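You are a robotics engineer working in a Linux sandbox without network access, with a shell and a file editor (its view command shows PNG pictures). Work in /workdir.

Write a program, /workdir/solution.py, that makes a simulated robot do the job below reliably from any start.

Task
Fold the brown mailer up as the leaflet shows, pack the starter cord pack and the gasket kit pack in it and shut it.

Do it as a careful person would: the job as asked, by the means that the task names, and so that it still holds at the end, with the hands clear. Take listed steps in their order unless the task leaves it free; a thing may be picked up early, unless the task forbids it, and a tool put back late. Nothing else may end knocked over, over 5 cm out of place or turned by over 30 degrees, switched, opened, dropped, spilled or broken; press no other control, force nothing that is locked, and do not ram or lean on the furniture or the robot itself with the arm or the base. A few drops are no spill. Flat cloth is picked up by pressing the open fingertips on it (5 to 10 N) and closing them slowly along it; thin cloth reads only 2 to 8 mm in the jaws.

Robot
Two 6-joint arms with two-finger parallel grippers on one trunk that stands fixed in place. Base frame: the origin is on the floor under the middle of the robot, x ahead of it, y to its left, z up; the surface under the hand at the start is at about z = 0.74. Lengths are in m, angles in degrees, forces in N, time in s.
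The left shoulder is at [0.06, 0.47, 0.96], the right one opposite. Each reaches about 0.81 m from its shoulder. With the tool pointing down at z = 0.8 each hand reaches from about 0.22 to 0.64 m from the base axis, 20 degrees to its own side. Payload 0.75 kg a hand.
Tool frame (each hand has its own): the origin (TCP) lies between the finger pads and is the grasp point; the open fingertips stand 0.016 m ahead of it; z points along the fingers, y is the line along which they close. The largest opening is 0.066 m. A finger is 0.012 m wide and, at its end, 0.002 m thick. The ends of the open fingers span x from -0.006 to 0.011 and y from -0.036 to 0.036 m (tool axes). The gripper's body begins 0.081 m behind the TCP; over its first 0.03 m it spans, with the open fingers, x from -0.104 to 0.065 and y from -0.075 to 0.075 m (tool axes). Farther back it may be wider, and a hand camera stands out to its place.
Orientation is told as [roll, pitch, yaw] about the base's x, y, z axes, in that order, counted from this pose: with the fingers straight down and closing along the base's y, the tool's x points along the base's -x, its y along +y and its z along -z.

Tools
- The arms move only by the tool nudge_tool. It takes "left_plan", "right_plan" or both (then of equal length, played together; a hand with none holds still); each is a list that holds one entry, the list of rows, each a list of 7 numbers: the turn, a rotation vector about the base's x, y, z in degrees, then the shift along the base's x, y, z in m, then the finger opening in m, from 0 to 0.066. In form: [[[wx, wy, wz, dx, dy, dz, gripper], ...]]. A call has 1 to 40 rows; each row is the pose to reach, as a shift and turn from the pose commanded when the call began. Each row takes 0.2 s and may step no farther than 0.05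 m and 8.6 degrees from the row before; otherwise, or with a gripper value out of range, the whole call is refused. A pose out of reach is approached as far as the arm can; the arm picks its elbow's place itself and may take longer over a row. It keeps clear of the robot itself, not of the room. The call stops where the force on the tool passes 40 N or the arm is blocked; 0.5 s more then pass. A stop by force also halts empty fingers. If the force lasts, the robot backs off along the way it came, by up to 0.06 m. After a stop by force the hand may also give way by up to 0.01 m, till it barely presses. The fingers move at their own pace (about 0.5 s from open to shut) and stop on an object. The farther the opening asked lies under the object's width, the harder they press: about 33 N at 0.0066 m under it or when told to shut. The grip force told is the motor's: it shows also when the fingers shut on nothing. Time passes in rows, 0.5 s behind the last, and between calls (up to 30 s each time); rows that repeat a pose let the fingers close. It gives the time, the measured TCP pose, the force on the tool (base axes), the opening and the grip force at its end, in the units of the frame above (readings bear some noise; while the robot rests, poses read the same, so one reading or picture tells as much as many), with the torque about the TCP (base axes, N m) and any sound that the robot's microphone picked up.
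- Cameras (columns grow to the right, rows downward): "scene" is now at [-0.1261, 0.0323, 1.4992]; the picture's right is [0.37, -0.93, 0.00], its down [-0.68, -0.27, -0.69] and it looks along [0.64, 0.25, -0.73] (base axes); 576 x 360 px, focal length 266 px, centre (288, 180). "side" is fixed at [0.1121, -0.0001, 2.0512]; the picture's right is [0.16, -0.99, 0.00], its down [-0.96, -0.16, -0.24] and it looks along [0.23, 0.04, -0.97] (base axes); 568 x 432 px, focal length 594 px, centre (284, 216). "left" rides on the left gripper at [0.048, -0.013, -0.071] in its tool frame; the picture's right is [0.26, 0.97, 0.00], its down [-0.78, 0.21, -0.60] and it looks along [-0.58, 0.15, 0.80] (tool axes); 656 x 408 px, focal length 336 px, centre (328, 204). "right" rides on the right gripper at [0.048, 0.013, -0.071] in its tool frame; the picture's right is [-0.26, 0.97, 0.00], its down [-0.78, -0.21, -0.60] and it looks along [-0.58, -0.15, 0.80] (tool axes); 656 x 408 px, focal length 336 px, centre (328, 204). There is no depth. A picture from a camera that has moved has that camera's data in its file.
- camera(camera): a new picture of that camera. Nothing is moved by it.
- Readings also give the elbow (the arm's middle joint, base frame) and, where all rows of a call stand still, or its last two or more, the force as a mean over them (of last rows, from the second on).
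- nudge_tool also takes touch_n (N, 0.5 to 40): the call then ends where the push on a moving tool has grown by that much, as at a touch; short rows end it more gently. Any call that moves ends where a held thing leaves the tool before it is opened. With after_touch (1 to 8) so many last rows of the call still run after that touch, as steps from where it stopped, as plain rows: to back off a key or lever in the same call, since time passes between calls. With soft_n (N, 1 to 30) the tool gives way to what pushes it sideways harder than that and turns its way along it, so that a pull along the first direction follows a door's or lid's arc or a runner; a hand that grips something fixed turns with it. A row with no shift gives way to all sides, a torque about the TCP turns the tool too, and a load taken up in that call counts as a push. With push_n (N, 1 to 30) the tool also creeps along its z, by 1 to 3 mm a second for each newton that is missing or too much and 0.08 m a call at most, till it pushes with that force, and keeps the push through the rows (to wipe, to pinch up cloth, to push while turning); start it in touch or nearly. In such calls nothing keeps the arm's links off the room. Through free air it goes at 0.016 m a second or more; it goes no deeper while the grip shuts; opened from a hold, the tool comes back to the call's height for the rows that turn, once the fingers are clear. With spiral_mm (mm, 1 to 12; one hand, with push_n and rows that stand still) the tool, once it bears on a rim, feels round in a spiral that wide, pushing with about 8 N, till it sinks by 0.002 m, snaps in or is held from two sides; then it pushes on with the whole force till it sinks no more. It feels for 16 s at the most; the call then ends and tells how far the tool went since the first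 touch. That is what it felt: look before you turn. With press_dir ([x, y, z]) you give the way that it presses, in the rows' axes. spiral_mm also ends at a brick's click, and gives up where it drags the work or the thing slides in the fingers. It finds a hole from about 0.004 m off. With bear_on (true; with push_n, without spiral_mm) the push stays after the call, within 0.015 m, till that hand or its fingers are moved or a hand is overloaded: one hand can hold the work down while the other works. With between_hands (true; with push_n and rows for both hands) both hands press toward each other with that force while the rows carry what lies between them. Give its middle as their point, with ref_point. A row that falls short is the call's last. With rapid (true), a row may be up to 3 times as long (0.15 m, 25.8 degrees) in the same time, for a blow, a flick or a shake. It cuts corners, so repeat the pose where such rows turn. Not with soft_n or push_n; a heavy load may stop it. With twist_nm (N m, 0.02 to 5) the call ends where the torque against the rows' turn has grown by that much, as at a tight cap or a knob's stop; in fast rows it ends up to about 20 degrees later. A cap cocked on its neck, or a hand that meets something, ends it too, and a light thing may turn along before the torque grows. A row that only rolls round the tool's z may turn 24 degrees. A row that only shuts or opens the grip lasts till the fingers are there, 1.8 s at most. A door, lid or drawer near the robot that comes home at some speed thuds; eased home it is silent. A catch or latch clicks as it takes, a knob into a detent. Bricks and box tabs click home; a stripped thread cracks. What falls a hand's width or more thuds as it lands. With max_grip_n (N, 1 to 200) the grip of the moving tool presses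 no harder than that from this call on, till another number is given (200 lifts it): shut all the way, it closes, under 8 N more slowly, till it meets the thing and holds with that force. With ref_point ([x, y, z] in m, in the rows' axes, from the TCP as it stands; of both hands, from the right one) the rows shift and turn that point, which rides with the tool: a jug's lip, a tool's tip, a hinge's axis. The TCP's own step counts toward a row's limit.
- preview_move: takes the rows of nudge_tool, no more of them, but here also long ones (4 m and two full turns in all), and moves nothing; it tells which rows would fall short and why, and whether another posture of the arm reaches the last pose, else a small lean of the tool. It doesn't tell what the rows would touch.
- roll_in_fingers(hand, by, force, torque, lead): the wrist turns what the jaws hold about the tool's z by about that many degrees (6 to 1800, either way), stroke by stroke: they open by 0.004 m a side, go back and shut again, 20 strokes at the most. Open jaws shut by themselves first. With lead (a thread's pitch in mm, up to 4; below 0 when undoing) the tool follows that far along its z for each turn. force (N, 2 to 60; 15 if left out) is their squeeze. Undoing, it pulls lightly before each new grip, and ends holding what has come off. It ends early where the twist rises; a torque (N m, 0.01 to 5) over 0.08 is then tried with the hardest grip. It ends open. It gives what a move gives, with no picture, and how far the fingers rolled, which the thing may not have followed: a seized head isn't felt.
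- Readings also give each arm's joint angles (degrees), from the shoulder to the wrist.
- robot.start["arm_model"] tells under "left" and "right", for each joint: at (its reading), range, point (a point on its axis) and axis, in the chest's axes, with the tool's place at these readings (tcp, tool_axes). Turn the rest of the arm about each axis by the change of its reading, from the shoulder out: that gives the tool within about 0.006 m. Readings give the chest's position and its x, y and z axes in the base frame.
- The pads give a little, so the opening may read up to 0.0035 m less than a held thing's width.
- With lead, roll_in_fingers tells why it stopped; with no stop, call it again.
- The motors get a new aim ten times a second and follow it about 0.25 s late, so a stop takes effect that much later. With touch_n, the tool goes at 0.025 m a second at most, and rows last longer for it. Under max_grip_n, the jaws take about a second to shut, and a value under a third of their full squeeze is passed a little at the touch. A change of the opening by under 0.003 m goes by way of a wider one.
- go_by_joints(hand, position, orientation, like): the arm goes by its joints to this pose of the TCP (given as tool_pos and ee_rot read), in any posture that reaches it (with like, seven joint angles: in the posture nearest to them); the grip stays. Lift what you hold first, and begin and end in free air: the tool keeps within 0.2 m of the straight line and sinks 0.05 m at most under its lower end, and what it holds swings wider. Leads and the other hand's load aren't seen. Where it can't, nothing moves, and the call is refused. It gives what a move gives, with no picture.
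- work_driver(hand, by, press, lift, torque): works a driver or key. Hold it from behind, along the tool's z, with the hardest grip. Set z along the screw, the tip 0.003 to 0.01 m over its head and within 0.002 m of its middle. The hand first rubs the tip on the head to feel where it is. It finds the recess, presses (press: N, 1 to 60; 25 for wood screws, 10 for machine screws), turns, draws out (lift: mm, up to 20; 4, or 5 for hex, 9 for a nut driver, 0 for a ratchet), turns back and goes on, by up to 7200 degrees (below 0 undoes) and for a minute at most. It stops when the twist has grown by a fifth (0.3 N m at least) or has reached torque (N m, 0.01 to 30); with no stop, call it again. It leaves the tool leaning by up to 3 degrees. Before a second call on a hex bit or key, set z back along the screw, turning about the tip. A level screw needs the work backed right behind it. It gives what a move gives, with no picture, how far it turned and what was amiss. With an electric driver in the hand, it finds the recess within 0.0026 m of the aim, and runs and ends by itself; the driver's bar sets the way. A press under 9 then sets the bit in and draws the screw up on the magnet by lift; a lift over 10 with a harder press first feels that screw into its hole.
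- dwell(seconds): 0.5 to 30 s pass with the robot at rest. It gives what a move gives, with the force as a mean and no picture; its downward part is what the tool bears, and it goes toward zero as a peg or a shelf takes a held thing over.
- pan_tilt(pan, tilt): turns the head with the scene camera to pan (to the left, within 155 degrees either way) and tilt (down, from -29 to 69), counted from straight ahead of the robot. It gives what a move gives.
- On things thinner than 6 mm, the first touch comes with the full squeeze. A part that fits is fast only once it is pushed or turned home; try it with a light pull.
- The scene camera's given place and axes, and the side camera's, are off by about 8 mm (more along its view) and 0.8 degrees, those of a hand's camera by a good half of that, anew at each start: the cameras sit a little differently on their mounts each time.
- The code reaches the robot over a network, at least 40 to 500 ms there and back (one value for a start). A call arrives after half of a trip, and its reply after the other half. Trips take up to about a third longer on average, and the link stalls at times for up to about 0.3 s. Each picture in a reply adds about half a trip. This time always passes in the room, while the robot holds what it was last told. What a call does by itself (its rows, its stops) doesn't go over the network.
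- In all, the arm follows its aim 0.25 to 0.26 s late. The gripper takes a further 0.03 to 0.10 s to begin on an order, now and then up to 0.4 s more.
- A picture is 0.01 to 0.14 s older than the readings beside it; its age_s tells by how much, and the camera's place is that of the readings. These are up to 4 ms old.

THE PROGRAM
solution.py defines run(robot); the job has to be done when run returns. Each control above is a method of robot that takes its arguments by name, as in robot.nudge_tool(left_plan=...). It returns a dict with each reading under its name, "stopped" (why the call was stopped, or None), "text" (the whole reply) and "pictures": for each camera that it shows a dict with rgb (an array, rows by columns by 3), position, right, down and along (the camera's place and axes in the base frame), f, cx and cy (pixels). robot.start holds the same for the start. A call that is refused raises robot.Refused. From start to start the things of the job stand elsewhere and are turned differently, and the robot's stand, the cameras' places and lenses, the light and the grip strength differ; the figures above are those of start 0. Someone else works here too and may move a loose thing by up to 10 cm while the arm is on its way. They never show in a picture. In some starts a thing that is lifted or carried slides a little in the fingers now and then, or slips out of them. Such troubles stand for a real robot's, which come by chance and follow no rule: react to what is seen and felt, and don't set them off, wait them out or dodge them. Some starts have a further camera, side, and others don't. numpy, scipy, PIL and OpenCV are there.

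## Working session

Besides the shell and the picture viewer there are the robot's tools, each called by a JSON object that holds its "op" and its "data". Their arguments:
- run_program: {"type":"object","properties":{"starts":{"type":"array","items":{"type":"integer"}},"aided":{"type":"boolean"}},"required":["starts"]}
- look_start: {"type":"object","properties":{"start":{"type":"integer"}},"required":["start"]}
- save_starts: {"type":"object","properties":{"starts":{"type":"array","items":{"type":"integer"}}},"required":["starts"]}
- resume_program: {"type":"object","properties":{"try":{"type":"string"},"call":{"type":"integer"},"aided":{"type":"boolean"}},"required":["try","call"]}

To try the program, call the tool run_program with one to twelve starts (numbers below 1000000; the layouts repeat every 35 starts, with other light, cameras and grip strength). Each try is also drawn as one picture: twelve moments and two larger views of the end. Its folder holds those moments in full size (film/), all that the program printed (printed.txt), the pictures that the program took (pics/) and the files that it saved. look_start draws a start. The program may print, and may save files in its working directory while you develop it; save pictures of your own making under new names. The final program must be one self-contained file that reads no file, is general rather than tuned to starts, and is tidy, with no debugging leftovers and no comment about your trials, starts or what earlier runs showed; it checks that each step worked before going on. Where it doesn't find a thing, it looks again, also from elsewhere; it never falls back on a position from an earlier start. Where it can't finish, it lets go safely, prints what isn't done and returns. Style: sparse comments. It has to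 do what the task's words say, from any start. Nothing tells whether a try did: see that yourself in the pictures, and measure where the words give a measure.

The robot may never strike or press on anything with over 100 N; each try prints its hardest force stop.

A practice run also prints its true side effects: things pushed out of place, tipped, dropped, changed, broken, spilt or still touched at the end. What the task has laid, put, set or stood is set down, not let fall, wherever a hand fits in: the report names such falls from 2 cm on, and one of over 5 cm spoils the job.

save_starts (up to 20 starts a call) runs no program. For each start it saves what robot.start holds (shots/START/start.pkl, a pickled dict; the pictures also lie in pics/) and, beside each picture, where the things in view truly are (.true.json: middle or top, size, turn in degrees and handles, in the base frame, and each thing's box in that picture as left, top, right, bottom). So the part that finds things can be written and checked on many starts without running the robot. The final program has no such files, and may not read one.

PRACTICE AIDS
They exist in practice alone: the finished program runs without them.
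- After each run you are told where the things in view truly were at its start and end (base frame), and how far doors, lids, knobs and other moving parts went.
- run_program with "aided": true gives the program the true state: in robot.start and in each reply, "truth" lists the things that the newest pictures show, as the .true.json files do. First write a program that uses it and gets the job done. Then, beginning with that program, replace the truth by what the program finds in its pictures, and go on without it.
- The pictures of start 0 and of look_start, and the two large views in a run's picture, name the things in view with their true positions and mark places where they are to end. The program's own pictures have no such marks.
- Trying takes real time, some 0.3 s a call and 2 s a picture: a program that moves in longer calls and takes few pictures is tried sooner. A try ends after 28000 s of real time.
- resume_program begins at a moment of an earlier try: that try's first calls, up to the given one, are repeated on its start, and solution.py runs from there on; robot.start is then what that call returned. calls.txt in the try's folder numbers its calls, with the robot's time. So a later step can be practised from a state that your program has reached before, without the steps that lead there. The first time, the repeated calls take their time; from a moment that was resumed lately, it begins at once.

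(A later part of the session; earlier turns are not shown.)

```bash
cd /workdir/dev; cat kin.py model.py see.py
```

```text
import numpy as np
from scipy.spatial.transform import Rotation as Rot

DOWN = np.diag([-1.0, 1.0, -1.0])
SIGN = {"left": 1.0, "right": -1.0}
UPPER, FORE, HAND = np.hypot(0.3, 0.06), 0.3, 0.2
KINK = np.degrees(np.arctan2(0.06, 0.3))


def unit(v):
    v = np.asarray(v, float)
    return v / np.linalg.norm(v)


def rot(axis, deg):
    axis = np.eye(3)["xyz".index(axis)] if isinstance(axis, str) else unit(axis)
    return Rot.from_rotvec(axis * np.radians(deg)).as_matrix()


def from_rpy(rpy):
    return Rot.from_euler("xyz", rpy, degrees=True).as_matrix() @ DOWN


def to_rpy(R):
    return Rot.from_matrix(R @ DOWN).as_euler("xyz", degrees=True)


def pose(p, R):
    T = np.eye(4)
    T[:3, :3], T[:3, 3] = R, p
    return T


def shoulder(hand):
    return np.array([0.06, 0.47 * SIGN[hand], 0.96])


def fk(hand, q):
    s = -SIGN[hand]
    R1 = rot("z", s * q[0])
    R2 = R1 @ rot("y", q[1])
    e = shoulder(hand) + R2 @ [0.06, 0, 0.3]
    R3 = R2 @ rot("y", q[2])
    w = e + R3 @ [0, 0, FORE]
    R6 = R3 @ rot("z", s * q[3]) @ rot("y", q[4]) @ rot("z", s * q[5])
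    return pose(w + R6 @ [0, 0, HAND], R6), e, w


def ik(hand, T, flip=False):
    s = -SIGN[hand]
    d = T[:3, 3] - HAND * T[:3, 2] - shoulder(hand)
    r, L = np.hypot(d[0], d[1]), np.linalg.norm(d)
    if L >= UPPER + FORE:
        return None
    q1 = s * np.degrees(np.arctan2(d[1], d[0]))
    a = np.degrees(np.arccos((UPPER**2 + L**2 - FORE**2) / (2 * UPPER * L)))
    b = np.degrees(np.arccos((L**2 - UPPER**2 - FORE**2) / (2 * UPPER * FORE)))
    q2 = np.degrees(np.arctan2(r, d[2])) - a - KINK
    q3 = b + KINK
    W = (rot("z", s * q1) @ rot("y", q2 + q3)).T @ T[:3, :3]
    u, v, w = Rot.from_matrix(W).as_euler("ZYZ", degrees=True)
    if flip:
        u, v, w = u - 180 * np.sign(u), -v, w - 180 * np.sign(w)
    return np.array([q1, q2, q3, s * u, v, s * w])


def jacobian(hand, q):
    s = -SIGN[hand]
    T, e, w = fk(hand, q)
    R1 = rot("z", s * q[0])
    R3 = R1 @ rot("y", q[1] + q[2])
    axes = [np.array([0, 0, s]), R1[:, 1], R1[:, 1], s * R3[:, 2], (R3 @ rot("z", s * q[3]))[:, 1], s * T[:3, 2]]
    at = [shoulder(hand)] * 2 + [e, w, w, w]
    return np.array([[*np.cross(a, T[:3, 3] - p), *a] for a, p in zip(axes, at)]).T
import cv2

THICK = 0.003


def _mirror(pts):
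    return [(x, -y) for x, y in pts[::-1]]


def _panels():
    # name: parent, a point on the crease, its axis, outline in the flat blank (mm)
    notch = [(-119.5 + 10 * np.cos(a), 10 * np.sin(a)) for a in np.radians([90, 54, 18, -18, -54, -90])]
    corner = [(263.5 + 22 * np.sin(a), 55 + 22 * np.cos(a)) for a in np.radians([0, 22.5, 45, 67.5, 90])]
    P = {
        "base": (None, None, None, [(-56.5, -93.2), (56.5, -93.2), (56.5, 93.2), (-56.5, 93.2)]),
        "front": ("base", (-56.5, 0), (0, 1, 0), [(-56.5, -90), (-56.5, 90), (-119.5, 90)] + notch + [(-119.5, -90)]),
        "back": ("base", (56.5, 0), (0, -1, 0), [(56.5, -90), (119.6, -90), (119.6, 90), (56.5, 90)]),
        "lid": ("back", (119.6, 0), (0, -1, 0), [(119.6, -82), (229.3, -82), (229.3, 82), (119.6, 82)]),
        "tuck": ("lid", (229.3, 0), (0, -1, 0), [(229.3, -77)] + _mirror(corner)[::-1] + corner[::-1] + [(229.3, 77)]),
    }
    ear = [(59.5, 90), (117.3, 90), (115.5, 116), (101, 141.5), (62.8, 141.5), (59.5, 138)]
    sides = {
        "fear": ("front", 90, [(-x, y) for x, y in ear[::-1]]),
        "bear": ("back", 90, ear),
        "outer": ("base", 93.2, [(-57.5, 93.2), (57.5, 93.2), (57.5, 156.3), (-57.5, 156.3)]),
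        "top": ("outer", 156.3, [(-53.4, 156.3), (53.4, 156.3), (53.4, 163.2), (-53.4, 163.2)]),
        "inner": ("top", 163.2, [(-53.4, 163.2), (53.4, 163.2), (50.5, 223.4), (-50.5, 223.4)]),
        "wing": ("lid", 82, [(121.5, 82), (221.5, 82), (203, 135), (168, 135), (152, 125.7), (136, 112), (125, 96)]),
    }
    for name, (parent, y, pts) in sides.items():
        for side, s in (("L", 1), ("R", -1)):
            P[name + side] = (parent + side if parent in sides else parent, (0, s * y), (s, 0, 0), pts if s > 0 else _mirror(pts))
    out = {}
    for k, (parent, at, axis, pts) in P.items():
        pts = np.array(pts, float) / 1000
        if np.sum(pts[:, 0] * np.roll(pts[:, 1], -1) - pts[:, 1] * np.roll(pts[:, 0], -1)) < 0:
            pts = pts[::-1]
        out[k] = (parent, at and np.array([*at, 0.0]) / 1000, axis, np.column_stack([pts, np.zeros(len(pts))]))
    return out


PANELS = _panels()
SLOTS = [np.array([(x + dx, y + dy, 0) for dx, dy in ((-12, -2.3), (-12, 2.3), (12, 2.3), (12, -2.3))]) / 1000 for x in (-30, 30) for y in (-86.4, 86.4)]


def fold(angles):
    T = {"base": np.eye(4)}
    for k, (parent, at, axis, _) in PANELS.items():
        if parent:
            R = rot(axis, angles.get(k, 0.0))
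            T[k] = T[parent] @ pose(at - R @ at, R)
    return T


def apply(T, X):
    return np.asarray(X) @ T[:3, :3].T + T[:3, 3]


def inv(T):
    return pose(-T[:3, :3].T @ T[:3, 3], T[:3, :3].T)


def twist(v):
    return pose(v[3:6], Rot.from_rotvec(v[:3]).as_matrix())


def rim_points(spacing=0.004):
    X, N, K = [], [], []
    polys = [(k, p[3]) for k, p in PANELS.items()]
    flat = [(p[:, :2] * 1000).astype(np.float32) for _, p in polys]
    for k, pts in polys + [("base", s) for s in SLOTS]:
        slot = any(pts is s for s in SLOTS)
        for a, b in zip(pts, np.roll(pts, -1, 0)):
            L = np.linalg.norm(b - a)
            n = np.array([b[1] - a[1], a[0] - b[0], 0]) / L
            m = max(1, int(L / spacing))
            for t in (np.arange(m) + 0.5) / m:
                x = a + t * (b - a)
                if slot or all(cv2.pointPolygonTest(f, tuple((x + d * n)[:2] * 1000), False) < 0 for f in flat for d in (0.001, 0.004)):
                    X.append(x), N.append(n), K.append(k)
    return np.array(X), np.array(N), np.array(K)
from scipy.ndimage import map_coordinates
from scipy.optimize import least_squares

TABLE = 0.74
MID = TABLE + THICK / 2
MOUNT = {h: pose([0.048, -0.0128 * s, -0.0712 - 0.0008 * s], Rot.from_matrix(
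    [[0.256 * s, -0.7757, -0.5769], [0.9667, 0.2054 * s, 0.1527 * s], [0, -0.5968, 0.8024]]).as_matrix()) for h, s in SIGN.items()}
FINGER = np.array([[16.5, 19.6, -25], [8.2, 2.4, 15.6], [8.2, 0, 15.6], [-1.5, 0, 15.6], [-21.5, 5.5, -40]]) / 1000
RIM_X, RIM_N, RIM_K = rim_points()
RIM_X[:, 2] = THICK / 2


def flat(x, y, yaw):
    return pose([x, y, MID], rot("z", yaw))


def untwist(T):
    return np.r_[Rot.from_matrix(T[:3, :3]).as_rotvec(), T[:3, 3]]


class View:
    def __init__(self, pic):
        self.f, self.c = pic["f"], np.array([pic["cx"], pic["cy"]]) - 0.5
        self.told = pose(pic["position"], Rot.from_matrix(np.column_stack([pic["right"], pic["down"], pic["along"]])).as_matrix())
        self.rgb = cv2.GaussianBlur(np.asarray(pic["rgb"], np.float32), (0, 0), 0.7)
        self.grey = self.rgb.mean(2)
        self.tan = self.rgb[..., 0] - self.rgb[..., 2]
        self.hidden = np.zeros(self.grey.shape, np.uint8)

    def project(self, Y):
        return Y[..., :2] / np.maximum(Y[..., 2:], 1e-3) * self.f + self.c

    def rays(self, uv):
        return np.column_stack([(uv - self.c) / self.f, np.ones(len(uv))])

    def clear(self, uv, margin=4):
        H, W = self.grey.shape
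        ok = (uv[:, 0] > margin) & (uv[:, 0] < W - margin) & (uv[:, 1] > margin) & (uv[:, 1] < H - margin)
        ok[ok] = self.hidden[uv[ok, 1].astype(int), uv[ok, 0].astype(int)] == 0
        return ok

    def edges(self, image, Y, along, reach):
        """Where the image falls most steeply across the projected edges: points, normals, heights."""
        uv = self.project(Y)
        d = self.project(Y + 1e-4 * along) - uv
        n = np.column_stack([-d[:, 1], d[:, 0]]) / (np.linalg.norm(d, axis=1)[:, None] + 1e-12)
        s = np.arange(-reach - 2, reach + 2.01, 0.5)
        Q = uv[:, None] + s[None, :, None] * n[:, None]
        profile = map_coordinates(image, [Q[..., 1], Q[..., 0]], order=1, mode="nearest")
        fall, s = profile[:, :-4] - profile[:, 4:], s[2:-2]
        i, j = np.arange(len(Y)), (fall * np.exp(-0.5 * (s / reach) ** 2)).argmax(1).clip(2, len(s) - 3)
        w = np.stack([np.maximum(fall[i, j + k] - 0.5 * fall[i, j], 0) for k in range(-2, 3)], 1) + 1e-9
        return uv + (s[j] + 0.5 * (w @ np.arange(-2, 3)) / w.sum(1))[:, None] * n, n, fall[i, j]

    def settle(self, M, X, found, n, scale, prior, start=None):
        """The pose M (camera from thing) that lays the points X on the found edges."""
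        for _ in range(4):
            Y = apply(M, X)
            r = ((found - self.project(Y)) * n).sum(1)
            g = np.column_stack([n, -(n * Y[:, :2]).sum(1) / Y[:, 2]]) * self.f / Y[:, 2:]
            J = np.hstack([np.cross(Y, g), g])
            w = 1 / (1 + (r / scale) ** 2)
            info = J.T @ (J * w[:, None])
            pull = 0 if start is None else prior * untwist(start @ inv(M))
            M = twist(np.linalg.solve(info + np.diag(prior), J.T @ (w * r) + pull)) @ M
        return M, r, info


def finger_edges(gap):
    X, D = [], []
    for s in (1, -1):
        V = (FINGER + [0, gap / 2, 0]) * [1, s, 1]
        for a, b, n in ((0, 1, 24), (2, 3, 8), (3, 4, 24)):
            X.append(V[a] + ((np.arange(n) + 0.5) / n)[:, None] * (V[b] - V[a]))
            D.append(np.tile(s * unit(V[b] - V[a]), (n, 1)))
    return np.vstack(X), np.vstack(D)


def find_mount(hand, views, gap):
    """The hand camera's true place in the tool frame, from the outline of the open fingers."""
    X, D = finger_edges(gap)
    v, dark = views[0], -np.mean([v.grey for v in views], 0)
    start, best = inv(MOUNT[hand]), (-1, None)
    for dx, dy, dz in [(0, 0, 0)] + [0.007 * s * e for e in np.eye(3) for s in (1, -1)]:
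        M = pose([dx, dy, dz], np.eye(3)) @ start
        for reach in (40, 25, 12, 6, 3):
            found, n, height = v.edges(dark, apply(M, X), D @ M[:3, :3].T, reach)
            ok = (height > 12) & (found[:, 0] > 4) & (found[:, 0] < dark.shape[1] - 4) & (found[:, 1] < dark.shape[0] - 4)
            M, r, _ = v.settle(M, X[ok], found[ok], n[ok], 0.25 * reach, np.array([2e4] * 3 + [3e4] * 3), start)
        if (np.abs(r) < 1).sum() > best[0]:
            best = ((np.abs(r) < 1).sum(), M)
    return inv(best[1]), best[0] / len(X)


def finger_hull(gap, s):
    pts = [(8.2, 0, 16), (8.2, 2.4, 16), (-1.5, 0, 16), (-1.5, 2.4, 16), (26, 5, -40), (19, 21, -30), (22, 24, -40),
           (-21.5, 5, -40), (-16, 24, -40), (31, 6, -52), (31, 25, -52), (-26, 6, -52), (-26, 25, -52)]
    return (np.array(pts) / 1000 + [0, gap / 2, 0]) * [1, s, 1]


def hide_fingers(view, mount, gap):
    for s in (1, -1):
        uv = view.project(apply(inv(mount), finger_hull(gap, s)))
        cv2.fillConvexPoly(view.hidden, cv2.convexHull(np.clip(uv, -2e4, 2e4).astype(np.int32)), 1)
    view.hidden = cv2.dilate(view.hidden, np.ones((9, 9), np.uint8))


def fit_flat(view, M, reaches=(12, 6, 4, 3)):
    """Refines M (camera from flat blank) on the blank's rim; gives M, its information and the share of the rim that fits."""
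    along, floor = np.cross([0, 0, 1], RIM_N), 0.18 * np.percentile(view.tan, 97)
    for reach in reaches:
        Y = apply(M, RIM_X)
        seen = (Y[:, 2] > 0.03) & view.clear(view.project(Y))
        if seen.sum() < 20:
            return M, np.zeros((6, 6)), 0.0, 0
        found, n, height = view.edges(view.tan, Y[seen], along[seen] @ M[:3, :3].T, reach)
        ok = (height > floor) & view.clear(found)
        M, r, info = view.settle(M, RIM_X[seen][ok], found[ok], n[ok], 0.2 * reach, np.array([1e3] * 3 + [1e4] * 3))
    good = int((np.abs(r) < 1.5).sum())
    return M, info, good / seen.sum(), good
```

```bash
cd /workdir/dev; cat arm.py ex.py aid.py
```

```text
import pickle
HANDS = ("left", "right")
OPEN = 0.066
STICK = np.array([0.15, 1.02, 0.48, 0.17, 0.24, 0.21])
SPRING = np.array([130, 265, 227, 35, 37, 10.4])
LIMITS = np.array([(-170, 170), (-100, 68), (20, 175), (-170, 170), (8, 122), (-172, 172)])


class Failed(Exception):
    pass


def between(A, B, t):
    turn = Rot.from_matrix(B[:3, :3] @ A[:3, :3].T).as_rotvec()
    return pose(A[:3, 3] + t * (B[:3, 3] - A[:3, 3]), Rot.from_rotvec(t * turn).as_matrix() @ A[:3, :3])


def apart(A, B):
    return np.linalg.norm(B[:3, 3] - A[:3, 3]), np.degrees(Rot.from_matrix(B[:3, :3] @ A[:3, :3].T).magnitude())


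def shift(T, d):
    return pose(T[:3, 3] + d, T[:3, :3])


def tool(z, y):
    z = unit(z)
    y = unit(np.asarray(y, float) - np.dot(y, z) * z)
    return np.column_stack([np.cross(y, z), y, z])


def sag(q):
    """Degrees by which gravity bends the shoulder and the elbow beyond their command."""
    up, fore = np.sin(np.radians([q[1] + KINK, q[1] + q[2]]))
    return np.array([0, 0.38 + 0.95 * up + 0.35 * fore, 0.33 * fore, -0.15, 0, 0])


class Arm:
    """One arm: its calibration, and the command that the robot holds for it."""

    def __init__(self, name):
        self.name, self.sign = name, SIGN[name]
        self.errors = np.zeros(12)
        self.mount = MOUNT[name]
        self.stick, self.bias = STICK.copy(), np.zeros(6)
        self.grip = OPEN
        self.cmd = self.aim = self.q = None

    def stand(self, errors=None):
        e, c = self.errors if errors is None else errors, shoulder(self.name)
        R = Rot.from_rotvec(e[6:9]).as_matrix()
        return pose(c - R @ c + e[9:12], R)

    def true(self, q, errors=None):
        e = self.errors if errors is None else errors
        return self.stand(e) @ fk(self.name, q + e[:6])[0]

    def joints_for(self, T):
        q = ik(self.name, inv(self.stand()) @ T)
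        return None if q is None else q - self.errors[:6]

    def reaches(self, T):
        q = self.joints_for(T)
        return q is not None and bool(np.all((q > LIMITS[:, 0]) & (q < LIMITS[:, 1])))

    def pressing(self, T, force):
        """The aim with which the tool, held up at T, pushes with this force."""
        q = self.joints_for(T)
        return self.true(q + np.degrees(jacobian(self.name, q)[:3].T @ force / SPRING))

    @property
    def at(self):
        return self.true(self.q)


class Rig:
    def __init__(self, robot):
        self.robot = robot
        self.arms = {h: Arm(h) for h in HANDS}
        self.mem = {}
        self.log = []
        self.note(robot.start)
        for h, a in self.arms.items():
            a.cmd, a.aim = self.told(h), a.at
        self.log = []
        if self.r["time"] > 0:
            import glob
            n, k = map(int, open("/workdir/dev/resume.txt").read().split()[:2])
            L = [pickle.load(open(f, "rb"))[:k] for f in glob.glob(f"/workdir/runs/{n:03d}_*/lite.pkl")]
            self.log = L[0]
            arms, self.mem = pickle.loads(self.log[-1]["state"])
            for h in HANDS:
                self.arms[h].__dict__.update(arms[h], q=self.arms[h].q)
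            print("resumed", n, k, self.r["time"], self.log[-1]["time"])

    def snap(self):
        if self.log:
            self.log[-1]["state"] = pickle.dumps(({h: a.__dict__ for h, a in self.arms.items()}, self.mem))

    def save(self):
        self.snap()
        pickle.dump(self.log, open("log.pkl", "wb"))
        pickle.dump([{k: v for k, v in e.items() if k not in ("pictures", "cam")} for e in self.log], open("lite.pkl", "wb"))

    def told(self, h):
        return pose(self.r[h + "_tool_pos"], from_rpy(self.r[h + "_ee_rot"]))

    def note(self, reply):
        self.r = reply
        self.log.append(dict(reply))
        for h, a in self.arms.items():
            read, q = np.delete(reply[h + "_joint angles"], 2), ik(h, self.told(h))
            a.q = q if q is not None and np.abs(q - read).max() < 0.7 else read
        return reply

    def gap(self, h):
        return self.r[h + "_finger_gap"]

    def look(self, camera, tag=""):
        self.snap()
        r = self.robot.camera(camera=camera)
        self.log.append(dict(self.r, **{k: v for k, v in r.items() if k in ("pictures", "truth")}, tag=tag, cam=camera, time=self.r["time"] + 1e-3))
        self.r = dict(self.r, truth=r.get("truth"))
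        view = View(r["pictures"][camera])
        if camera in HANDS:
            hide_fingers(view, self.arms[camera].mount, self.gap(camera))
        return view

    def head(self, pan, tilt):
        self.snap()
        self.note(self.robot.pan_tilt(pan=float(pan), tilt=float(tilt)))

    def jump(self, h, T):
        self.snap()
        a = self.arms[h]
        q = a.joints_for(T)
        C = fk(h, q)[0]
        self.note(self.robot.go_by_joints(hand=h, position=C[:3, 3].tolist(), orientation=to_rpy(C[:3, :3]).tolist(), like=np.insert(q, 2, 0.0).tolist()))
        a.cmd, a.aim = C, T

    def commands(self, h, poses):
        """The poses to command so that the true tool follows the given ones in spite of friction and sag."""
        a, out = self.arms[h], []
        last, way = a.q, np.zeros(6)
        for T in poses:
            q = a.joints_for(T)
            if q is None:
                raise Failed(f"the {h} hand can't reach {np.round(T[:3, 3], 3)}")
            way = np.clip(way + (q - last) / 0.06, -1, 1)
            last = q
            out.append(fk(h, q + way * a.stick - sag(q) - a.bias)[0])
        return out

    def move(self, step=0.03, turn=7.0, hold=0, grip=None, by_joints=False, **options):
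        """Takes the true tools through the poses given as left= and right=, with one opening for each or for all."""
        ways = {h: options.pop(h) for h in HANDS if h in options}
        ways = {h: [w] if isinstance(w, np.ndarray) else list(w) for h, w in ways.items()}
        count = len(next(iter(ways.values())))
        poses, gaps = {h: [self.arms[h].aim] for h in ways}, {h: [self.arms[h].grip] for h in ways}
        for k in range(count):
            ends = {h: (poses[h][-1], w[k]) for h, w in ways.items()}
            n = max(max(d / step, t / turn) for d, t in (apart(*e) for e in ends.values()))
            if by_joints:
                n = max(n, *(np.abs(self.arms[h].joints_for(A) - self.arms[h].joints_for(B)).max() / turn for h, (A, B) in ends.items()))
            n = max(1, int(np.ceil(n - 1e-6)))
            for h, (A, B) in ends.items():
                a, parts = self.arms[h], (np.arange(n) + 1) / n
                if by_joints:
                    qa, qb = a.joints_for(A), a.joints_for(B)
                    poses[h] += [a.true(qa + (qb - qa) * t) for t in parts]
                else:
                    poses[h] += [between(A, B, t) for t in parts]
                g = (grip or {}).get(h, a.grip)
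                gaps[h] += [g] * n if np.isscalar(g) else list(gaps[h][-1] + (g[k] - gaps[h][-1]) * parts)
        for g in gaps.values():
            for i in range(1, len(g) - 1):
                if min(abs(g[i] - g[i - 1]), abs(g[-1] - g[i]) or 1) < 0.0033:
                    g[i] = g[i - 1]
        poses, gaps = ({h: p[1:] + p[-1:] * hold for h, p in d.items()} for d in (poses, gaps))
        wanted = {h: [self.arms[h].cmd] + self.commands(h, p) for h, p in poses.items()}
        rows = []
        for i in range(len(next(iter(poses.values())))):
            n = int(max(max(d / 0.049, t / 8.4) for d, t in (apart(c[i], c[i + 1]) for c in wanted.values()))) + 1
            rows += [{h: (between(c[i], c[i + 1], (k + 1) / n), poses[h][i], gaps[h][i]) for h, c in wanted.items()} for k in range(n)]
        for i in range(0, len(rows), 40):
            if stopped := self.send(rows[i:i + 40], options):
                return stopped

    def send(self, rows, options):
        self.snap()
        plans = {}
        for h in rows[0]:
            C = self.arms[h].cmd
            plans[h + "_plan"] = [[[*np.degrees(Rot.from_matrix(T[:3, :3] @ C[:3, :3].T).as_rotvec()).tolist(),
                                    *(T[:3, 3] - C[:3, 3]).tolist(), float(np.clip(g, 0, OPEN))] for T, _, g in (r[h] for r in rows)]]
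        reply = self.note(self.robot.nudge_tool(**plans, **options))
        stopped = reply["stopped"] or next((line for line in reply["text"].splitlines() if "out of reach" in line), None)
        if stopped:
            print("STOP", stopped)
        for h in rows[0]:
            a = self.arms[h]
            a.cmd, a.aim, a.grip = (self.told(h), a.at, a.grip) if stopped else rows[-1][h]
        return stopped


def calibrate(arms, sights, blank):
    """Fits each arm's joint offsets and stand, and the blank's place, to sights of (hand, joints, M, information)."""
    spread = np.r_[3, 2, 3, 8, 3, 5, [0.006] * 3, [0.005] * 3]
    slack = np.diag([0.0012] * 3 + [0.0004] * 3) ** 2
    roots = [np.linalg.cholesky(np.linalg.inv(np.linalg.inv(info + 1e-3 * np.eye(6)) + slack)).T for _, _, _, info in sights]

    def misses(x):
        B = flat(*x[24:])
        return [L @ untwist(M @ inv(B) @ arms[h].true(q, x[12 * HANDS.index(h):][:12]) @ arms[h].mount) for (h, q, M, _), L in zip(sights, roots)]

    def cost(x):
        return np.concatenate([m / (1 + m @ m / 40) ** 0.25 for m in misses(x)] + [x[:24] / np.tile(spread, 2), (x[24:] - blank) / [0.05, 0.05, 10]])

    x = least_squares(cost, np.r_[arms["left"].errors, arms["right"].errors, blank], x_scale=np.r_[spread, spread, 0.01, 0.01, 2]).x
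    for i, h in enumerate(HANDS):
        arms[h].errors = x[12 * i:12 * i + 12]
    return x[24:], np.array([np.linalg.norm(m) for m in misses(x)])

import builtins
_out = open('out.txt', 'w')
def print(*a, **k):
    builtins.print(*a, **k, file=_out, flush=True)
SHORT = {'front wall':'front','back wall':'back','lid':'lid','tuck flap':'tuck'}
for _s,_S in (('left','L'),('right','R')):
    SHORT.update({_s+' front ear':'fear'+_S,_s+' back ear':'bear'+_S,_s+' outer wall':'outer'+_S,_s+' wall top':'top'+_S,_s+' inner wall':'inner'+_S,_s+' lid wing':'wing'+_S})
def angs(r):
    return {SHORT.get(t['name'][13:],t['name']):t['now'] for t in r.get('truth') or [] if 'now' in t}
def tbox(r):
    t=[t for t in r.get('truth') or [] if t['name']=='brown mailer']
    return t[0] if t else None
def boxT(r):
    t=tbox(r); return pose([*t['centre'][:2],0.7415],rot('z',t['yaw']+90))
def st(b,h,tag='',keys=None,finger=0):
    r=b.r; t=tbox(r); A=angs(r); a=b.arms[h]
    d=(a.at[:3,3]-a.aim[:3,3])*1000
    B=b.mem.get('B',np.eye(4)); tip=apply(inv(B)@a.at,[0.003,finger*(b.gap(h)/2+0.001),0.0156])*1000+[0,0,1.5]
    print(f'#{len(b.log)}',tag,h[0],'tip',tip.round(1),'err',d.round(0),'F',np.round(r[h+'_ft_force']),'g%.0f'%(b.gap(h)*1000),'box',t and ([round(v*1000) for v in t['centre']],round(t['yaw']+90),t['tilt'] or ''),' '.join(f'{k}={v:.0f}' for k,v in sorted(A.items()) if abs(v)>0.7 and (keys is None or k in keys)), [l for l in r['text'].splitlines() if 'sound' in l or 'click' in l] or '')
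def at_tip(p,R,gap=0.0,finger=0):
    return pose(np.asarray(p)-R@[0.0033,finger*(gap/2+0.001),0.0156],R)
def lean(direction,tilt,spin=0):
    d=unit([direction[0],direction[1],0]); t=np.radians(tilt)
    z=d*np.sin(t)+np.array([0,0,-np.cos(t)])
    return tool(z,-d*np.cos(t)-np.array([0,0,np.sin(t)]))@rot('z',spin)
def mm(*v): return np.array(v,float)/1000
def loadcal(b,n):
    c,blank,b0=pickle.load(open(f'/workdir/dev/cal_{n}.pkl','rb'))
    for h in HANDS:
        a=b.arms[h]; a.errors,a.mount=c[h]; a.aim=a.at
    b.mem['B']=flat(*blank)
np.set_printoptions(suppress=True,linewidth=200)
def run(robot):
    b = Rig(robot)
    try: go(b,robot)
    except Exception:
        import traceback; print(traceback.format_exc()[-300:])
    finally: b.save()
def truthB(b):
    return b.mem['C']@boxT(b.r)
def loadcal(b,n):
    c,blank,b0=pickle.load(open(f'/workdir/dev/cal_{n}.pkl','rb'))
    for h in HANDS:
        a=b.arms[h]; a.errors,a.mount=c[h]; a.aim=a.at
    b.mem['B']=flat(*blank); b.mem['C']=flat(*blank)@inv(flat(*b0))
def xyyaw(B): return np.r_[B[:2,3],np.degrees(np.arctan2(B[1,0],B[0,0]))]
cs=lambda a:np.cos(np.radians(a)); sn=lambda a:np.sin(np.radians(a))
def park(h): return pose([0.30,0.30*SIGN[h],0.93],DOWN)
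def fest(b,h):
    a=b.arms[h]; J=jacobian(h,a.q)[:3]; C=J@np.diag(1/SPRING)@J.T
    return np.linalg.solve(C,a.aim[:3,3]-a.at[:3,3])
def st(b,h,tag='',keys=None,finger=0):
    r=b.r; t=tbox(r); A=angs(r); a=b.arms[h]
    B=b.mem.get('B',np.eye(4)); tip=apply(inv(B)@a.at,[0.003,finger*(b.gap(h)/2+0.001),0.0156])*1000+[0,0,1.5]
    f=lambda v,n=0:'('+','.join(f'%.{n}f'%x for x in v)+')'
    print(f'#{len(b.log)}',tag,h[0],'tip',f(tip,1),'push',f(B[:3,:3].T@fest(b,h),1),'F%.0f'%np.linalg.norm(r[h+'_ft_force']),'g%.0f'%(b.gap(h)*1000),t and f([t['centre'][0]*1000,t['centre'][1]*1000,t['yaw']+90])+(f" z{t['centre'][2]*1000:.0f} t{t['tilt']}" if t['tilt'] else ''),' '.join(f'{k}={v:.0f}' for k,v in sorted(A.items()) if abs(v)>0.7 and (keys is None or k in keys)), [l for l in r['text'].splitlines() if 'sound' in l or 'click' in l] or '')

def _observe(j):
    b=j.rig
    j.B=b.mem['B']=truthB(b); j.angles.update(b.mem.setdefault('A',{})); j.angles.update(angs(b.r)); b.mem['A']=dict(j.angles)
Job.observe=_observe
def _st(j,s,tag='',f=0):
    j.rig.mem['A']={**j.rig.mem.get('A',{}),**angs(j.rig.r)}
    st(j.rig,NAME[s],tag,finger=f)
Job.st=_st
def mk(b):
    j=Job(b); j.holding=b.mem.setdefault('holding',{}); j.angles={k:0. for k in PANELS if k!='base'}; return j
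```

```bash
cd /workdir/dev; cat job.py; cat e14.py e18.py e19.py; cat build.sh
```

```text
UP = np.array([0, 0, 1.0])
NAME = {1: "left", -1: "right"}
SIDE = {1: "L", -1: "R"}
REST = np.array([38, 0, 108, 0, 62])


def cos(a):
    return np.cos(np.radians(a))


def sin(a):
    return np.sin(np.radians(a))


def leaning(way, tilt, camera):
    """Fingers tilted along this way and closing in that plane, with the hand's camera to the given side."""
    d = unit([way[0], way[1], 0])
    R = tool(d * sin(tilt) - UP * cos(tilt), -d * cos(tilt) - UP * sin(tilt))
    return R if R[:, 0] @ camera > 0 else R @ rot("z", 180)


def tip_at(p, R, gap=0.0, finger=0):
    return pose(np.asarray(p) - R @ [0.0033, finger * (gap / 2 + 0.001), 0.0156], R)


def back_off(T, d):
    return shift(T, -d * T[:3, 2])


class Job:
    def __init__(self, rig):
        self.rig, self.arms = rig, rig.arms
        self.B, self.angles, self.holding, self.ceiling = None, {}, {}, 0.06

    def point(self, x, y, z):
        return apply(self.B, np.array([x, y, z - 1.5]) / 1000)

    def way(self, x, y):
        return self.B[:3, :3] @ unit([x, y, 0])

    def on(self, panel, x, y, z=0, B=None, **angles):
        return apply((self.B if B is None else B) @ fold({**self.angles, **angles})[panel], np.array([x, y, z]) / 1000)

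    def go(self, s, poses, grip=None, **options):
        h = NAME[s]
        if self.rig.move(**{h: poses}, grip=None if grip is None else {h: grip}, **options):
            raise Failed(f"the {h} hand was stopped")

    def fly(self, s, T, grip=None, over=None):
        """Goes to T by way of a height at which the fingers clear the mailer."""
        over = TABLE + (self.ceiling if over is None else over)
        above = lambda T: shift(T, max(0, over - T[2, 3]) * UP)
        arm = self.arms[NAME[s]]
        way = [above(arm.aim)] * int(arm.aim[2, 3] < over - 0.005)
        rolls = arm.q[5], arm.joints_for(T)[5]
        if over > TABLE + 0.1 and abs(rolls[0] - rolls[1]) > 100:
            way += [arm.true(np.r_[REST, roll]) for roll in rolls]
        self.go(s, way + [above(T)] + [T] * int(T[2, 3] < over), grip, by_joints=True, step=0.045, turn=8)

    def tip(self, s, finger=0):
        return apply(self.arms[NAME[s]].at, [0.0033, finger * (self.rig.gap(NAME[s]) / 2 + 0.001), 0.0156])

    def rest(self, s):
        self.fly(s, self.arms[NAME[s]].true(np.r_[REST, self.arms[NAME[s]].q[5]]))

    def hold(self, s, p, R, against=(0, 0, 0), force=14):
        T = tip_at(p, R)
        self.fly(s, shift(T, 0.04 * UP), 0)
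        self.go(s, shift(T, 0.01 * UP), step=0.015)
        self.go(s, [T] + [self.arms[NAME[s]].pressing(T, k * np.asarray(against) - force * UP) for k in (0, 1)], step=0.005)
        self.holding[s] = T

    def let_go(self, s):
        T = self.holding.pop(s)
        self.go(s, [shift(T, 0.006 * UP), shift(T, 0.08 * UP)], step=0.02)

    def lift(self, s, edge, d, length, camera, to=55, push=5, carry=0.5, tilt=8):
        """Raises a flat flap: a fingertip pushes on its edge and carries it up by friction."""
        arm, R = self.arms[NAME[s]], leaning(d, tilt, camera)
        f = -np.sign(R[:, 1] @ d)
        T = lambda p, push=0, down=0: arm.pressing(tip_at(p, R, OPEN, f), push * d - down * UP)
        edge = np.r_[edge[:2], TABLE + 0.0003]
        out = edge - 0.008 * d
        if apart(arm.aim, T(out))[0] > 0.04:
            self.fly(s, T(out + 0.05 * UP), OPEN)
        self.go(s, T(out + 0.008 * UP), step=0.015)
        self.go(s, [T(out), T(out, 0, 3), T(edge, 3, 3.5), T(edge, 6, 4)], step=0.004)
        self.st(s, "pushed", f)
        p = self.tip(s, f)
        arc = lambda t: T(p + length * ((1 - cos(t)) * d + sin(t) * UP), push * cos(t) + carry * sin(t), push * sin(t) - carry * cos(t))
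        self.go(s, [T(p, push, 1)] + [arc(t) for t in np.arange(0, to + 1, 4)], step=0.004)
        self.st(s, "lifted", f)
        return R, f

    def leave(self, s, d):
        T = self.arms[NAME[s]].at
        self.go(s, [shift(T, 0.02 * UP - 0.015 * d), shift(T, 0.03 * UP - 0.04 * d)], step=0.015)

    def drag(self, goal):
        start = place(self.B)

        def T(s, f, z, force=0):
            R = rot("z", f[2] - (start[2] + goal[2]) / 2) @ leaning([0.5, -s], 18, [-1, 0, 0])
            return self.arms[NAME[s]].pressing(tip_at(apply(flat(*f), np.array([10, 85 * s, z - 1.5]) / 1000), R), -force * UP)

        both = lambda steps: {NAME[s]: [T(s, *x) for x in steps] for s in NAME}
        self.rig.move(**both([(start, 60)]), by_joints=True, step=0.045, grip={h: 0 for h in HANDS})
        self.rig.move(**both([(start, 15)]))
        self.rig.move(**both([(start, 3), (start, 3, 5)]), step=0.005)
        end = goal + [0, 0, 5 * np.sign(goal[2] - start[2])]
        self.rig.move(**both([(start + (end - start) * t, 3, 5) for t in np.linspace(0, 1, 7)[1:]]), step=0.01, turn=5)
        self.rig.move(**both([(end, 3), (end, 60)]))

    def wall(self, e, s, goal):
        """Raises the back (e = 1) or front wall by the ear on side s, and brings the mailer to the goal on the way."""
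        wall = "back" if e > 0 else "front"
        ear = wall[0] + "ear" + SIDE[s]

        def handle(B, t):
            R = tool([-e * sin(38), -s * cos(38), 0], [0, 0, e * s])
            bend = np.interp(t, [0, 30, 60, 90, 120, 150], [50, 38, 22, 0, -18, -27])
            return B @ fold({wall: t, ear: bend})[ear] @ pose(np.array([96 * e, 129 * s, 0]) / 1000, R)

        self.hold(-s, self.point(35 * e, -35 * s, 3), leaning(self.way(0.3, s), 25, self.way(-1, 0)))
        self.observe()
        self.lift(s, self.point(82 * e, 141.5 * s, 0), self.way(0, -s), 0.0515, self.way(-1, 0))
        self.leave(s, self.way(0, -s))
        self.observe()
        H = handle(self.B, 0)
        under = lambda y, z: tip_at(self.point(88 * e, y * s, z), H[:3, :3], OPEN, -e * s)
        self.fly(s, under(170, 50))
        self.go(s, [under(155, 7), under(132, 6), shift(H, e * s * H[:3, 1] * 0.031)], step=0.01)
        self.go(s, [H], [0], step=0.006, hold=3)
        self.st(s, "gripped")
        if self.rig.gap(NAME[s]) < 0.001:
            raise Failed("no ear")
        self.let_go(-s)
        self.rest(-s)
        start = place(self.B)
        at = lambda t: flat(*(start + (goal - start) * np.clip((t - 20) / 120, 0, 1)))
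        self.go(s, [handle(at(t), t) for t in np.linspace(0, 142, 25)[1:]], step=0.01, turn=6)
        self.st(s, f"{wall}142")
        self.observe()
        self.flatten(e, -s)
        self.go(s, [handle(at(180), t) for t in np.linspace(142, 108, 6)[1:]], step=0.01, turn=6)
        self.st(s, "return")
        H = handle(at(180), 108)
        self.go(s, H, 0.04, hold=2)
        self.go(s, back_off(H, 0.06))
        self.st(s, "off")
        self.B, self.angles[wall], self.ceiling = at(180), 90, 0.11
        self.rest(s)

    def flatten(self, e, s):
        """Presses a wall flat while the other hand, which has folded it over, waits open round its ear."""
        wall, arm = "back" if e > 0 else "front", self.arms[NAME[s]]
        R = leaning(self.way(-0.3 * e, -s), 22, self.way(-1, 0))
        T = lambda t, force=0: arm.pressing(tip_at(self.on(wall, 106 * e, 25 * s, -2.5, **{wall: t}), R), -force * UP)
        t0 = self.angles[wall]
        self.fly(s, shift(T(t0), 0.04 * UP), 0, over=0.11)
        self.go(s, [shift(T(t0), 0.01 * UP), T(t0, 8)], step=0.008)
        self.go(-s, self.arms[NAME[-s]].aim, 0.045, hold=2)
        self.st(s, "pressing")
        for t, f in ((155, 10), (170, 10), (174, 14), (174, 18)):
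            self.go(s, T(t, f), step=0.004)
            self.st(s, f"press{t} {f}")
        self.go(s, [T(t, 5) for t in np.linspace(170, t0, 5)], step=0.008)
        self.go(-s, self.arms[NAME[-s]].aim, 0, hold=3)
        self.st(-s, "regripped")
        self.go(s, shift(T(t0), 0.08 * UP))
        self.rest(s)

    def slide(self, s, goal):
        """Slides the mailer to the goal by its front wall."""
        grip = fold(self.angles)["front"] @ pose(np.array([-108, 35 * s, 0]) / 1000, tool([1, 0, 0], [0, 0, s]))
        self.fly(s, back_off(self.B @ grip, 0.05), 0.04)
        self.go(s, self.B @ grip, step=0.015)
        self.go(s, self.B @ grip, 0, hold=3)
        self.st(s, "gripped")
        self.go(s, flat(*goal) @ grip, step=0.012, turn=5)
        self.go(s, flat(*goal) @ grip, 0.03, hold=2)
        self.go(s, back_off(flat(*goal) @ grip, 0.05))
        self.st(s, "slid")
        self.B = flat(*goal)

    def hold_inside(self, s):
        self.hold(s, self.point(-15, 25 * s, 3), leaning(self.way(0, -s), 24, self.way(1, 0)))

    def ear(self, s, e):
        name = ("bear" if e > 0 else "fear") + SIDE[s]
        headings, tilts = ([22, 20, 18, 20, 24], [45, 47, 50, 50, 49]) if e > 0 else ([-3, 0, -3, -14, -24], [45, 47, 50, 50, 49])

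        def T(t):
            a, tilt = (np.interp(t, [-20, 45, 100, 140, 172], v) for v in (headings, tilts))
            return tip_at(self.on(name, 70 * e, 134 * s, -5, **{name: t}), leaning(self.way(sin(a), -s * cos(a)), tilt, self.way(1, 0)))

        t0 = self.angles[name] - 22
        self.fly(s, shift(T(t0), 0.06 * self.way(0, s) + 0.05 * UP), 0)
        self.st(s, "near")
        self.go(s, [shift(T(t0), 0.025 * self.way(0, s)), T(t0)], step=0.015)
        for a, b in ((t0, 90), (90, 166)):
            self.go(s, [T(t) for t in np.linspace(a, b, 10)[1:]], step=0.008)
            self.st(s, f"{name}{b}")
        self.go(s, [T(t) for t in np.linspace(166, 65, 8)[1:]], step=0.012)
        self.go(s, shift(T(65), 0.05 * self.way(0, s) + 0.04 * UP))
        self.st(s, "off")

    def side(self, s, first):
        S, d, camera = SIDE[s], self.way(0, -s), self.way(1, 0)
        self.lift(s, self.point(0, 223.4 * s, 0), d, 0.064, camera)
        self.leave(s, d)
        self.observe()
        self.roll(s, first)

    def eased(self, s, p, R):
        """R, rolled as far as the wrist needs with the hand's camera toward the lid."""
        roll = (self.arms[NAME[s]].joints_for(tip_at(p, R))[5] - 90) % 360 - 270
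        return R @ rot("z", -s * max(0, -163 - roll))

    def roll(self, s, first):
        S, d, camera = SIDE[s], self.way(0, -s), self.way(1, 0)

        def T(outer, roll, tilt, gap=None):
            edge = self.on("inner" + S, -12, 223.4 * s, -3.5, **{"outer" + S: outer, "top" + S: roll / 2, "inner" + S: roll / 2})
            lean = max(outer + roll, 89)
            p = edge + 0.012 * (cos(lean) * d - sin(lean) * UP)
            R = self.eased(s, p, leaning(d, tilt, camera))
            if gap is None:
                gap = min(OPEN, ((p - self.point(0, 94.7 * s, 0)) @ d - 0.001) / cos(tilt))
            return tip_at(p, R, gap, np.sign(R[:, 1] @ d)), gap

        r0 = self.angles["top" + S] + self.angles["inner" + S] + self.angles["outer" + S]
        def through(*steps, hold=0):
            poses, gaps = zip(*[T(*x) for x in steps])
            self.go(s, poses, gaps, step=0.007, hold=hold)
            self.st(s, f"side{steps[-1][:2]}", -s)
            return poses[-1]

        if not getattr(self, "skip", 0):
            p = apply(T(0, r0, 24, 0)[0], [0.0033, 0, 0.0156]) - 0.02 * d
            self.go(s, [tip_at(p + z * UP, self.eased(s, p, leaning(d, 24, camera))) for z in (0.03, 0)], 0, step=0.015)
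            through((0, r0, 24, 0), (5, 27, 24, 0), (16, 29, 24, 0), (30, 32, 24, 0), (45, 35, 24, 0.03), (60, 38, 24, OPEN), (75, 40, 24, OPEN), (90, 45, 24, OPEN))
            through((90, 62, 24, OPEN), (90, 80, 24), (90, 100, 22))
            if first:
                self.let_go(-s)
                self.st(s, "alone", -s)
        self.skip = 0
        if first:
            self.press_ears(-s)
        end = through((90, 115, 17), (90, 130, 12), (90, 143, 8), (90, 155, 5), (90, 168, 2), (90, 176, 0), (90, 180, 0, 0), hold=4)
        self.st(s, "pinched", -s)
        self.go(s, end, min(OPEN, self.rig.gap(NAME[s]) + 0.02), hold=2)
        self.go(s, shift(end, 0.09 * UP))
        self.let_go(-s)
        self.st(s, "off", -s)

    def press_ears(self, s):
        """Holds the front and back walls upright by bearing down on both ears of one side."""
        arm, d = self.arms[NAME[s]], self.way(0, -s)
        z = d * cos(23) - UP * sin(23)

        def T(front, back, force=0, raised=0):
            a, b = (self.on(ear + SIDE[s], 108 * e, 129 * s, front=front, back=back) for e, ear in ((-1, "fear"), (1, "bear")))
            gap = min(OPEN, np.linalg.norm(b - a) - 0.002)
            along = unit(b - a - raised * UP)
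            R = tool(z - (z @ along) * along, s * along)
            return arm.pressing(pose(b - along * (gap / 2 + 0.001) - R @ [0.012, 0, -0.01], R), -force * UP), gap

        front, back = self.angles["front"], self.angles["back"]
        middle = max(back, 147 - front)
        start, gap = T(front, back, 0, 0.006)
        self.fly(s, shift(start, 0.04 * UP - 0.03 * d), gap)
        self.go(s, [shift(start, 0.015 * UP), start, T(front, back, 6, 0.006)[0], T(front, middle, 6, 0.006)[0], T(front, middle, 11)[0]], step=0.006)
        self.st(s, "on ears")
        poses, gaps = zip(*[T(*w, 11) for w in np.linspace([front, middle], [96, 96], 6)[1:]])
        self.go(s, poses, gaps, hold=2)
        self.st(s, "upright")
        self.holding[s] = T(90, 90)[0]


def place(B):
    return np.r_[B[:2, 3], np.degrees(np.arctan2(B[1, 0], B[0, 0]))]
def go(b,robot):
    loadcal(b,4); j=mk(b)
    b.head(0,55); b.look('side'); j.observe()
    for s in NAME: b.jump(NAME[s],park(NAME[s]))
    j.drag(np.array([0.33,0.02,35])); j.observe(); j.st(1,'dragged')
    j.front_wall(1); j.observe()
    j.back_wall(1,np.array([0.38,0,0.])); b.look('side'); j.observe()
    j.hold_flap(-1); j.observe()
    j.ear(1,1); j.observe(); j.ear(1,-1); j.observe()
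    j.side(1)
def go(b,robot):
    j=mk(b); j.observe(); j.st(1,'start'); s=e=1
    def handle(B, t):
        R = tool([-e * sin(38), -s * cos(38), 0], [0, 0, e * s])
        bend = np.interp(t, [0, 30, 60, 90, 120, 150], [50, 38, 22, 0, -18, -27])
        return B @ fold({'back': t, 'bearL': bend})['bearL'] @ pose(np.array([96 * e, 129 * s, 0]) / 1000, R)
    B=flat(.37,0,0)
    j.go(1,[handle(B,t) for t in (146,152)],step=.01); j.st(1,'152')
    b.snap(); b.note(robot.dwell(seconds=30)); j.st(1,'dwelt')
    j.go(1,[handle(B,t) for t in np.linspace(150,108,6)],step=.01); j.st(1,'108')
    j.go(1,handle(B,108),0.04,hold=2); j.go(1,back_off(handle(B,108),.06)); j.st(1,'off')
    b.snap(); b.note(robot.dwell(seconds=30)); j.st(1,'dwelt')
def go(b,robot):
    j=mk(b); j.observe()
    j.wall(1,1,np.array([0.37,0.0,0.])); j.observe()
#!/bin/bash
cd /workdir/dev; cat "$@" > ../solution.py; python3 -m py_compile ../solution.py
```

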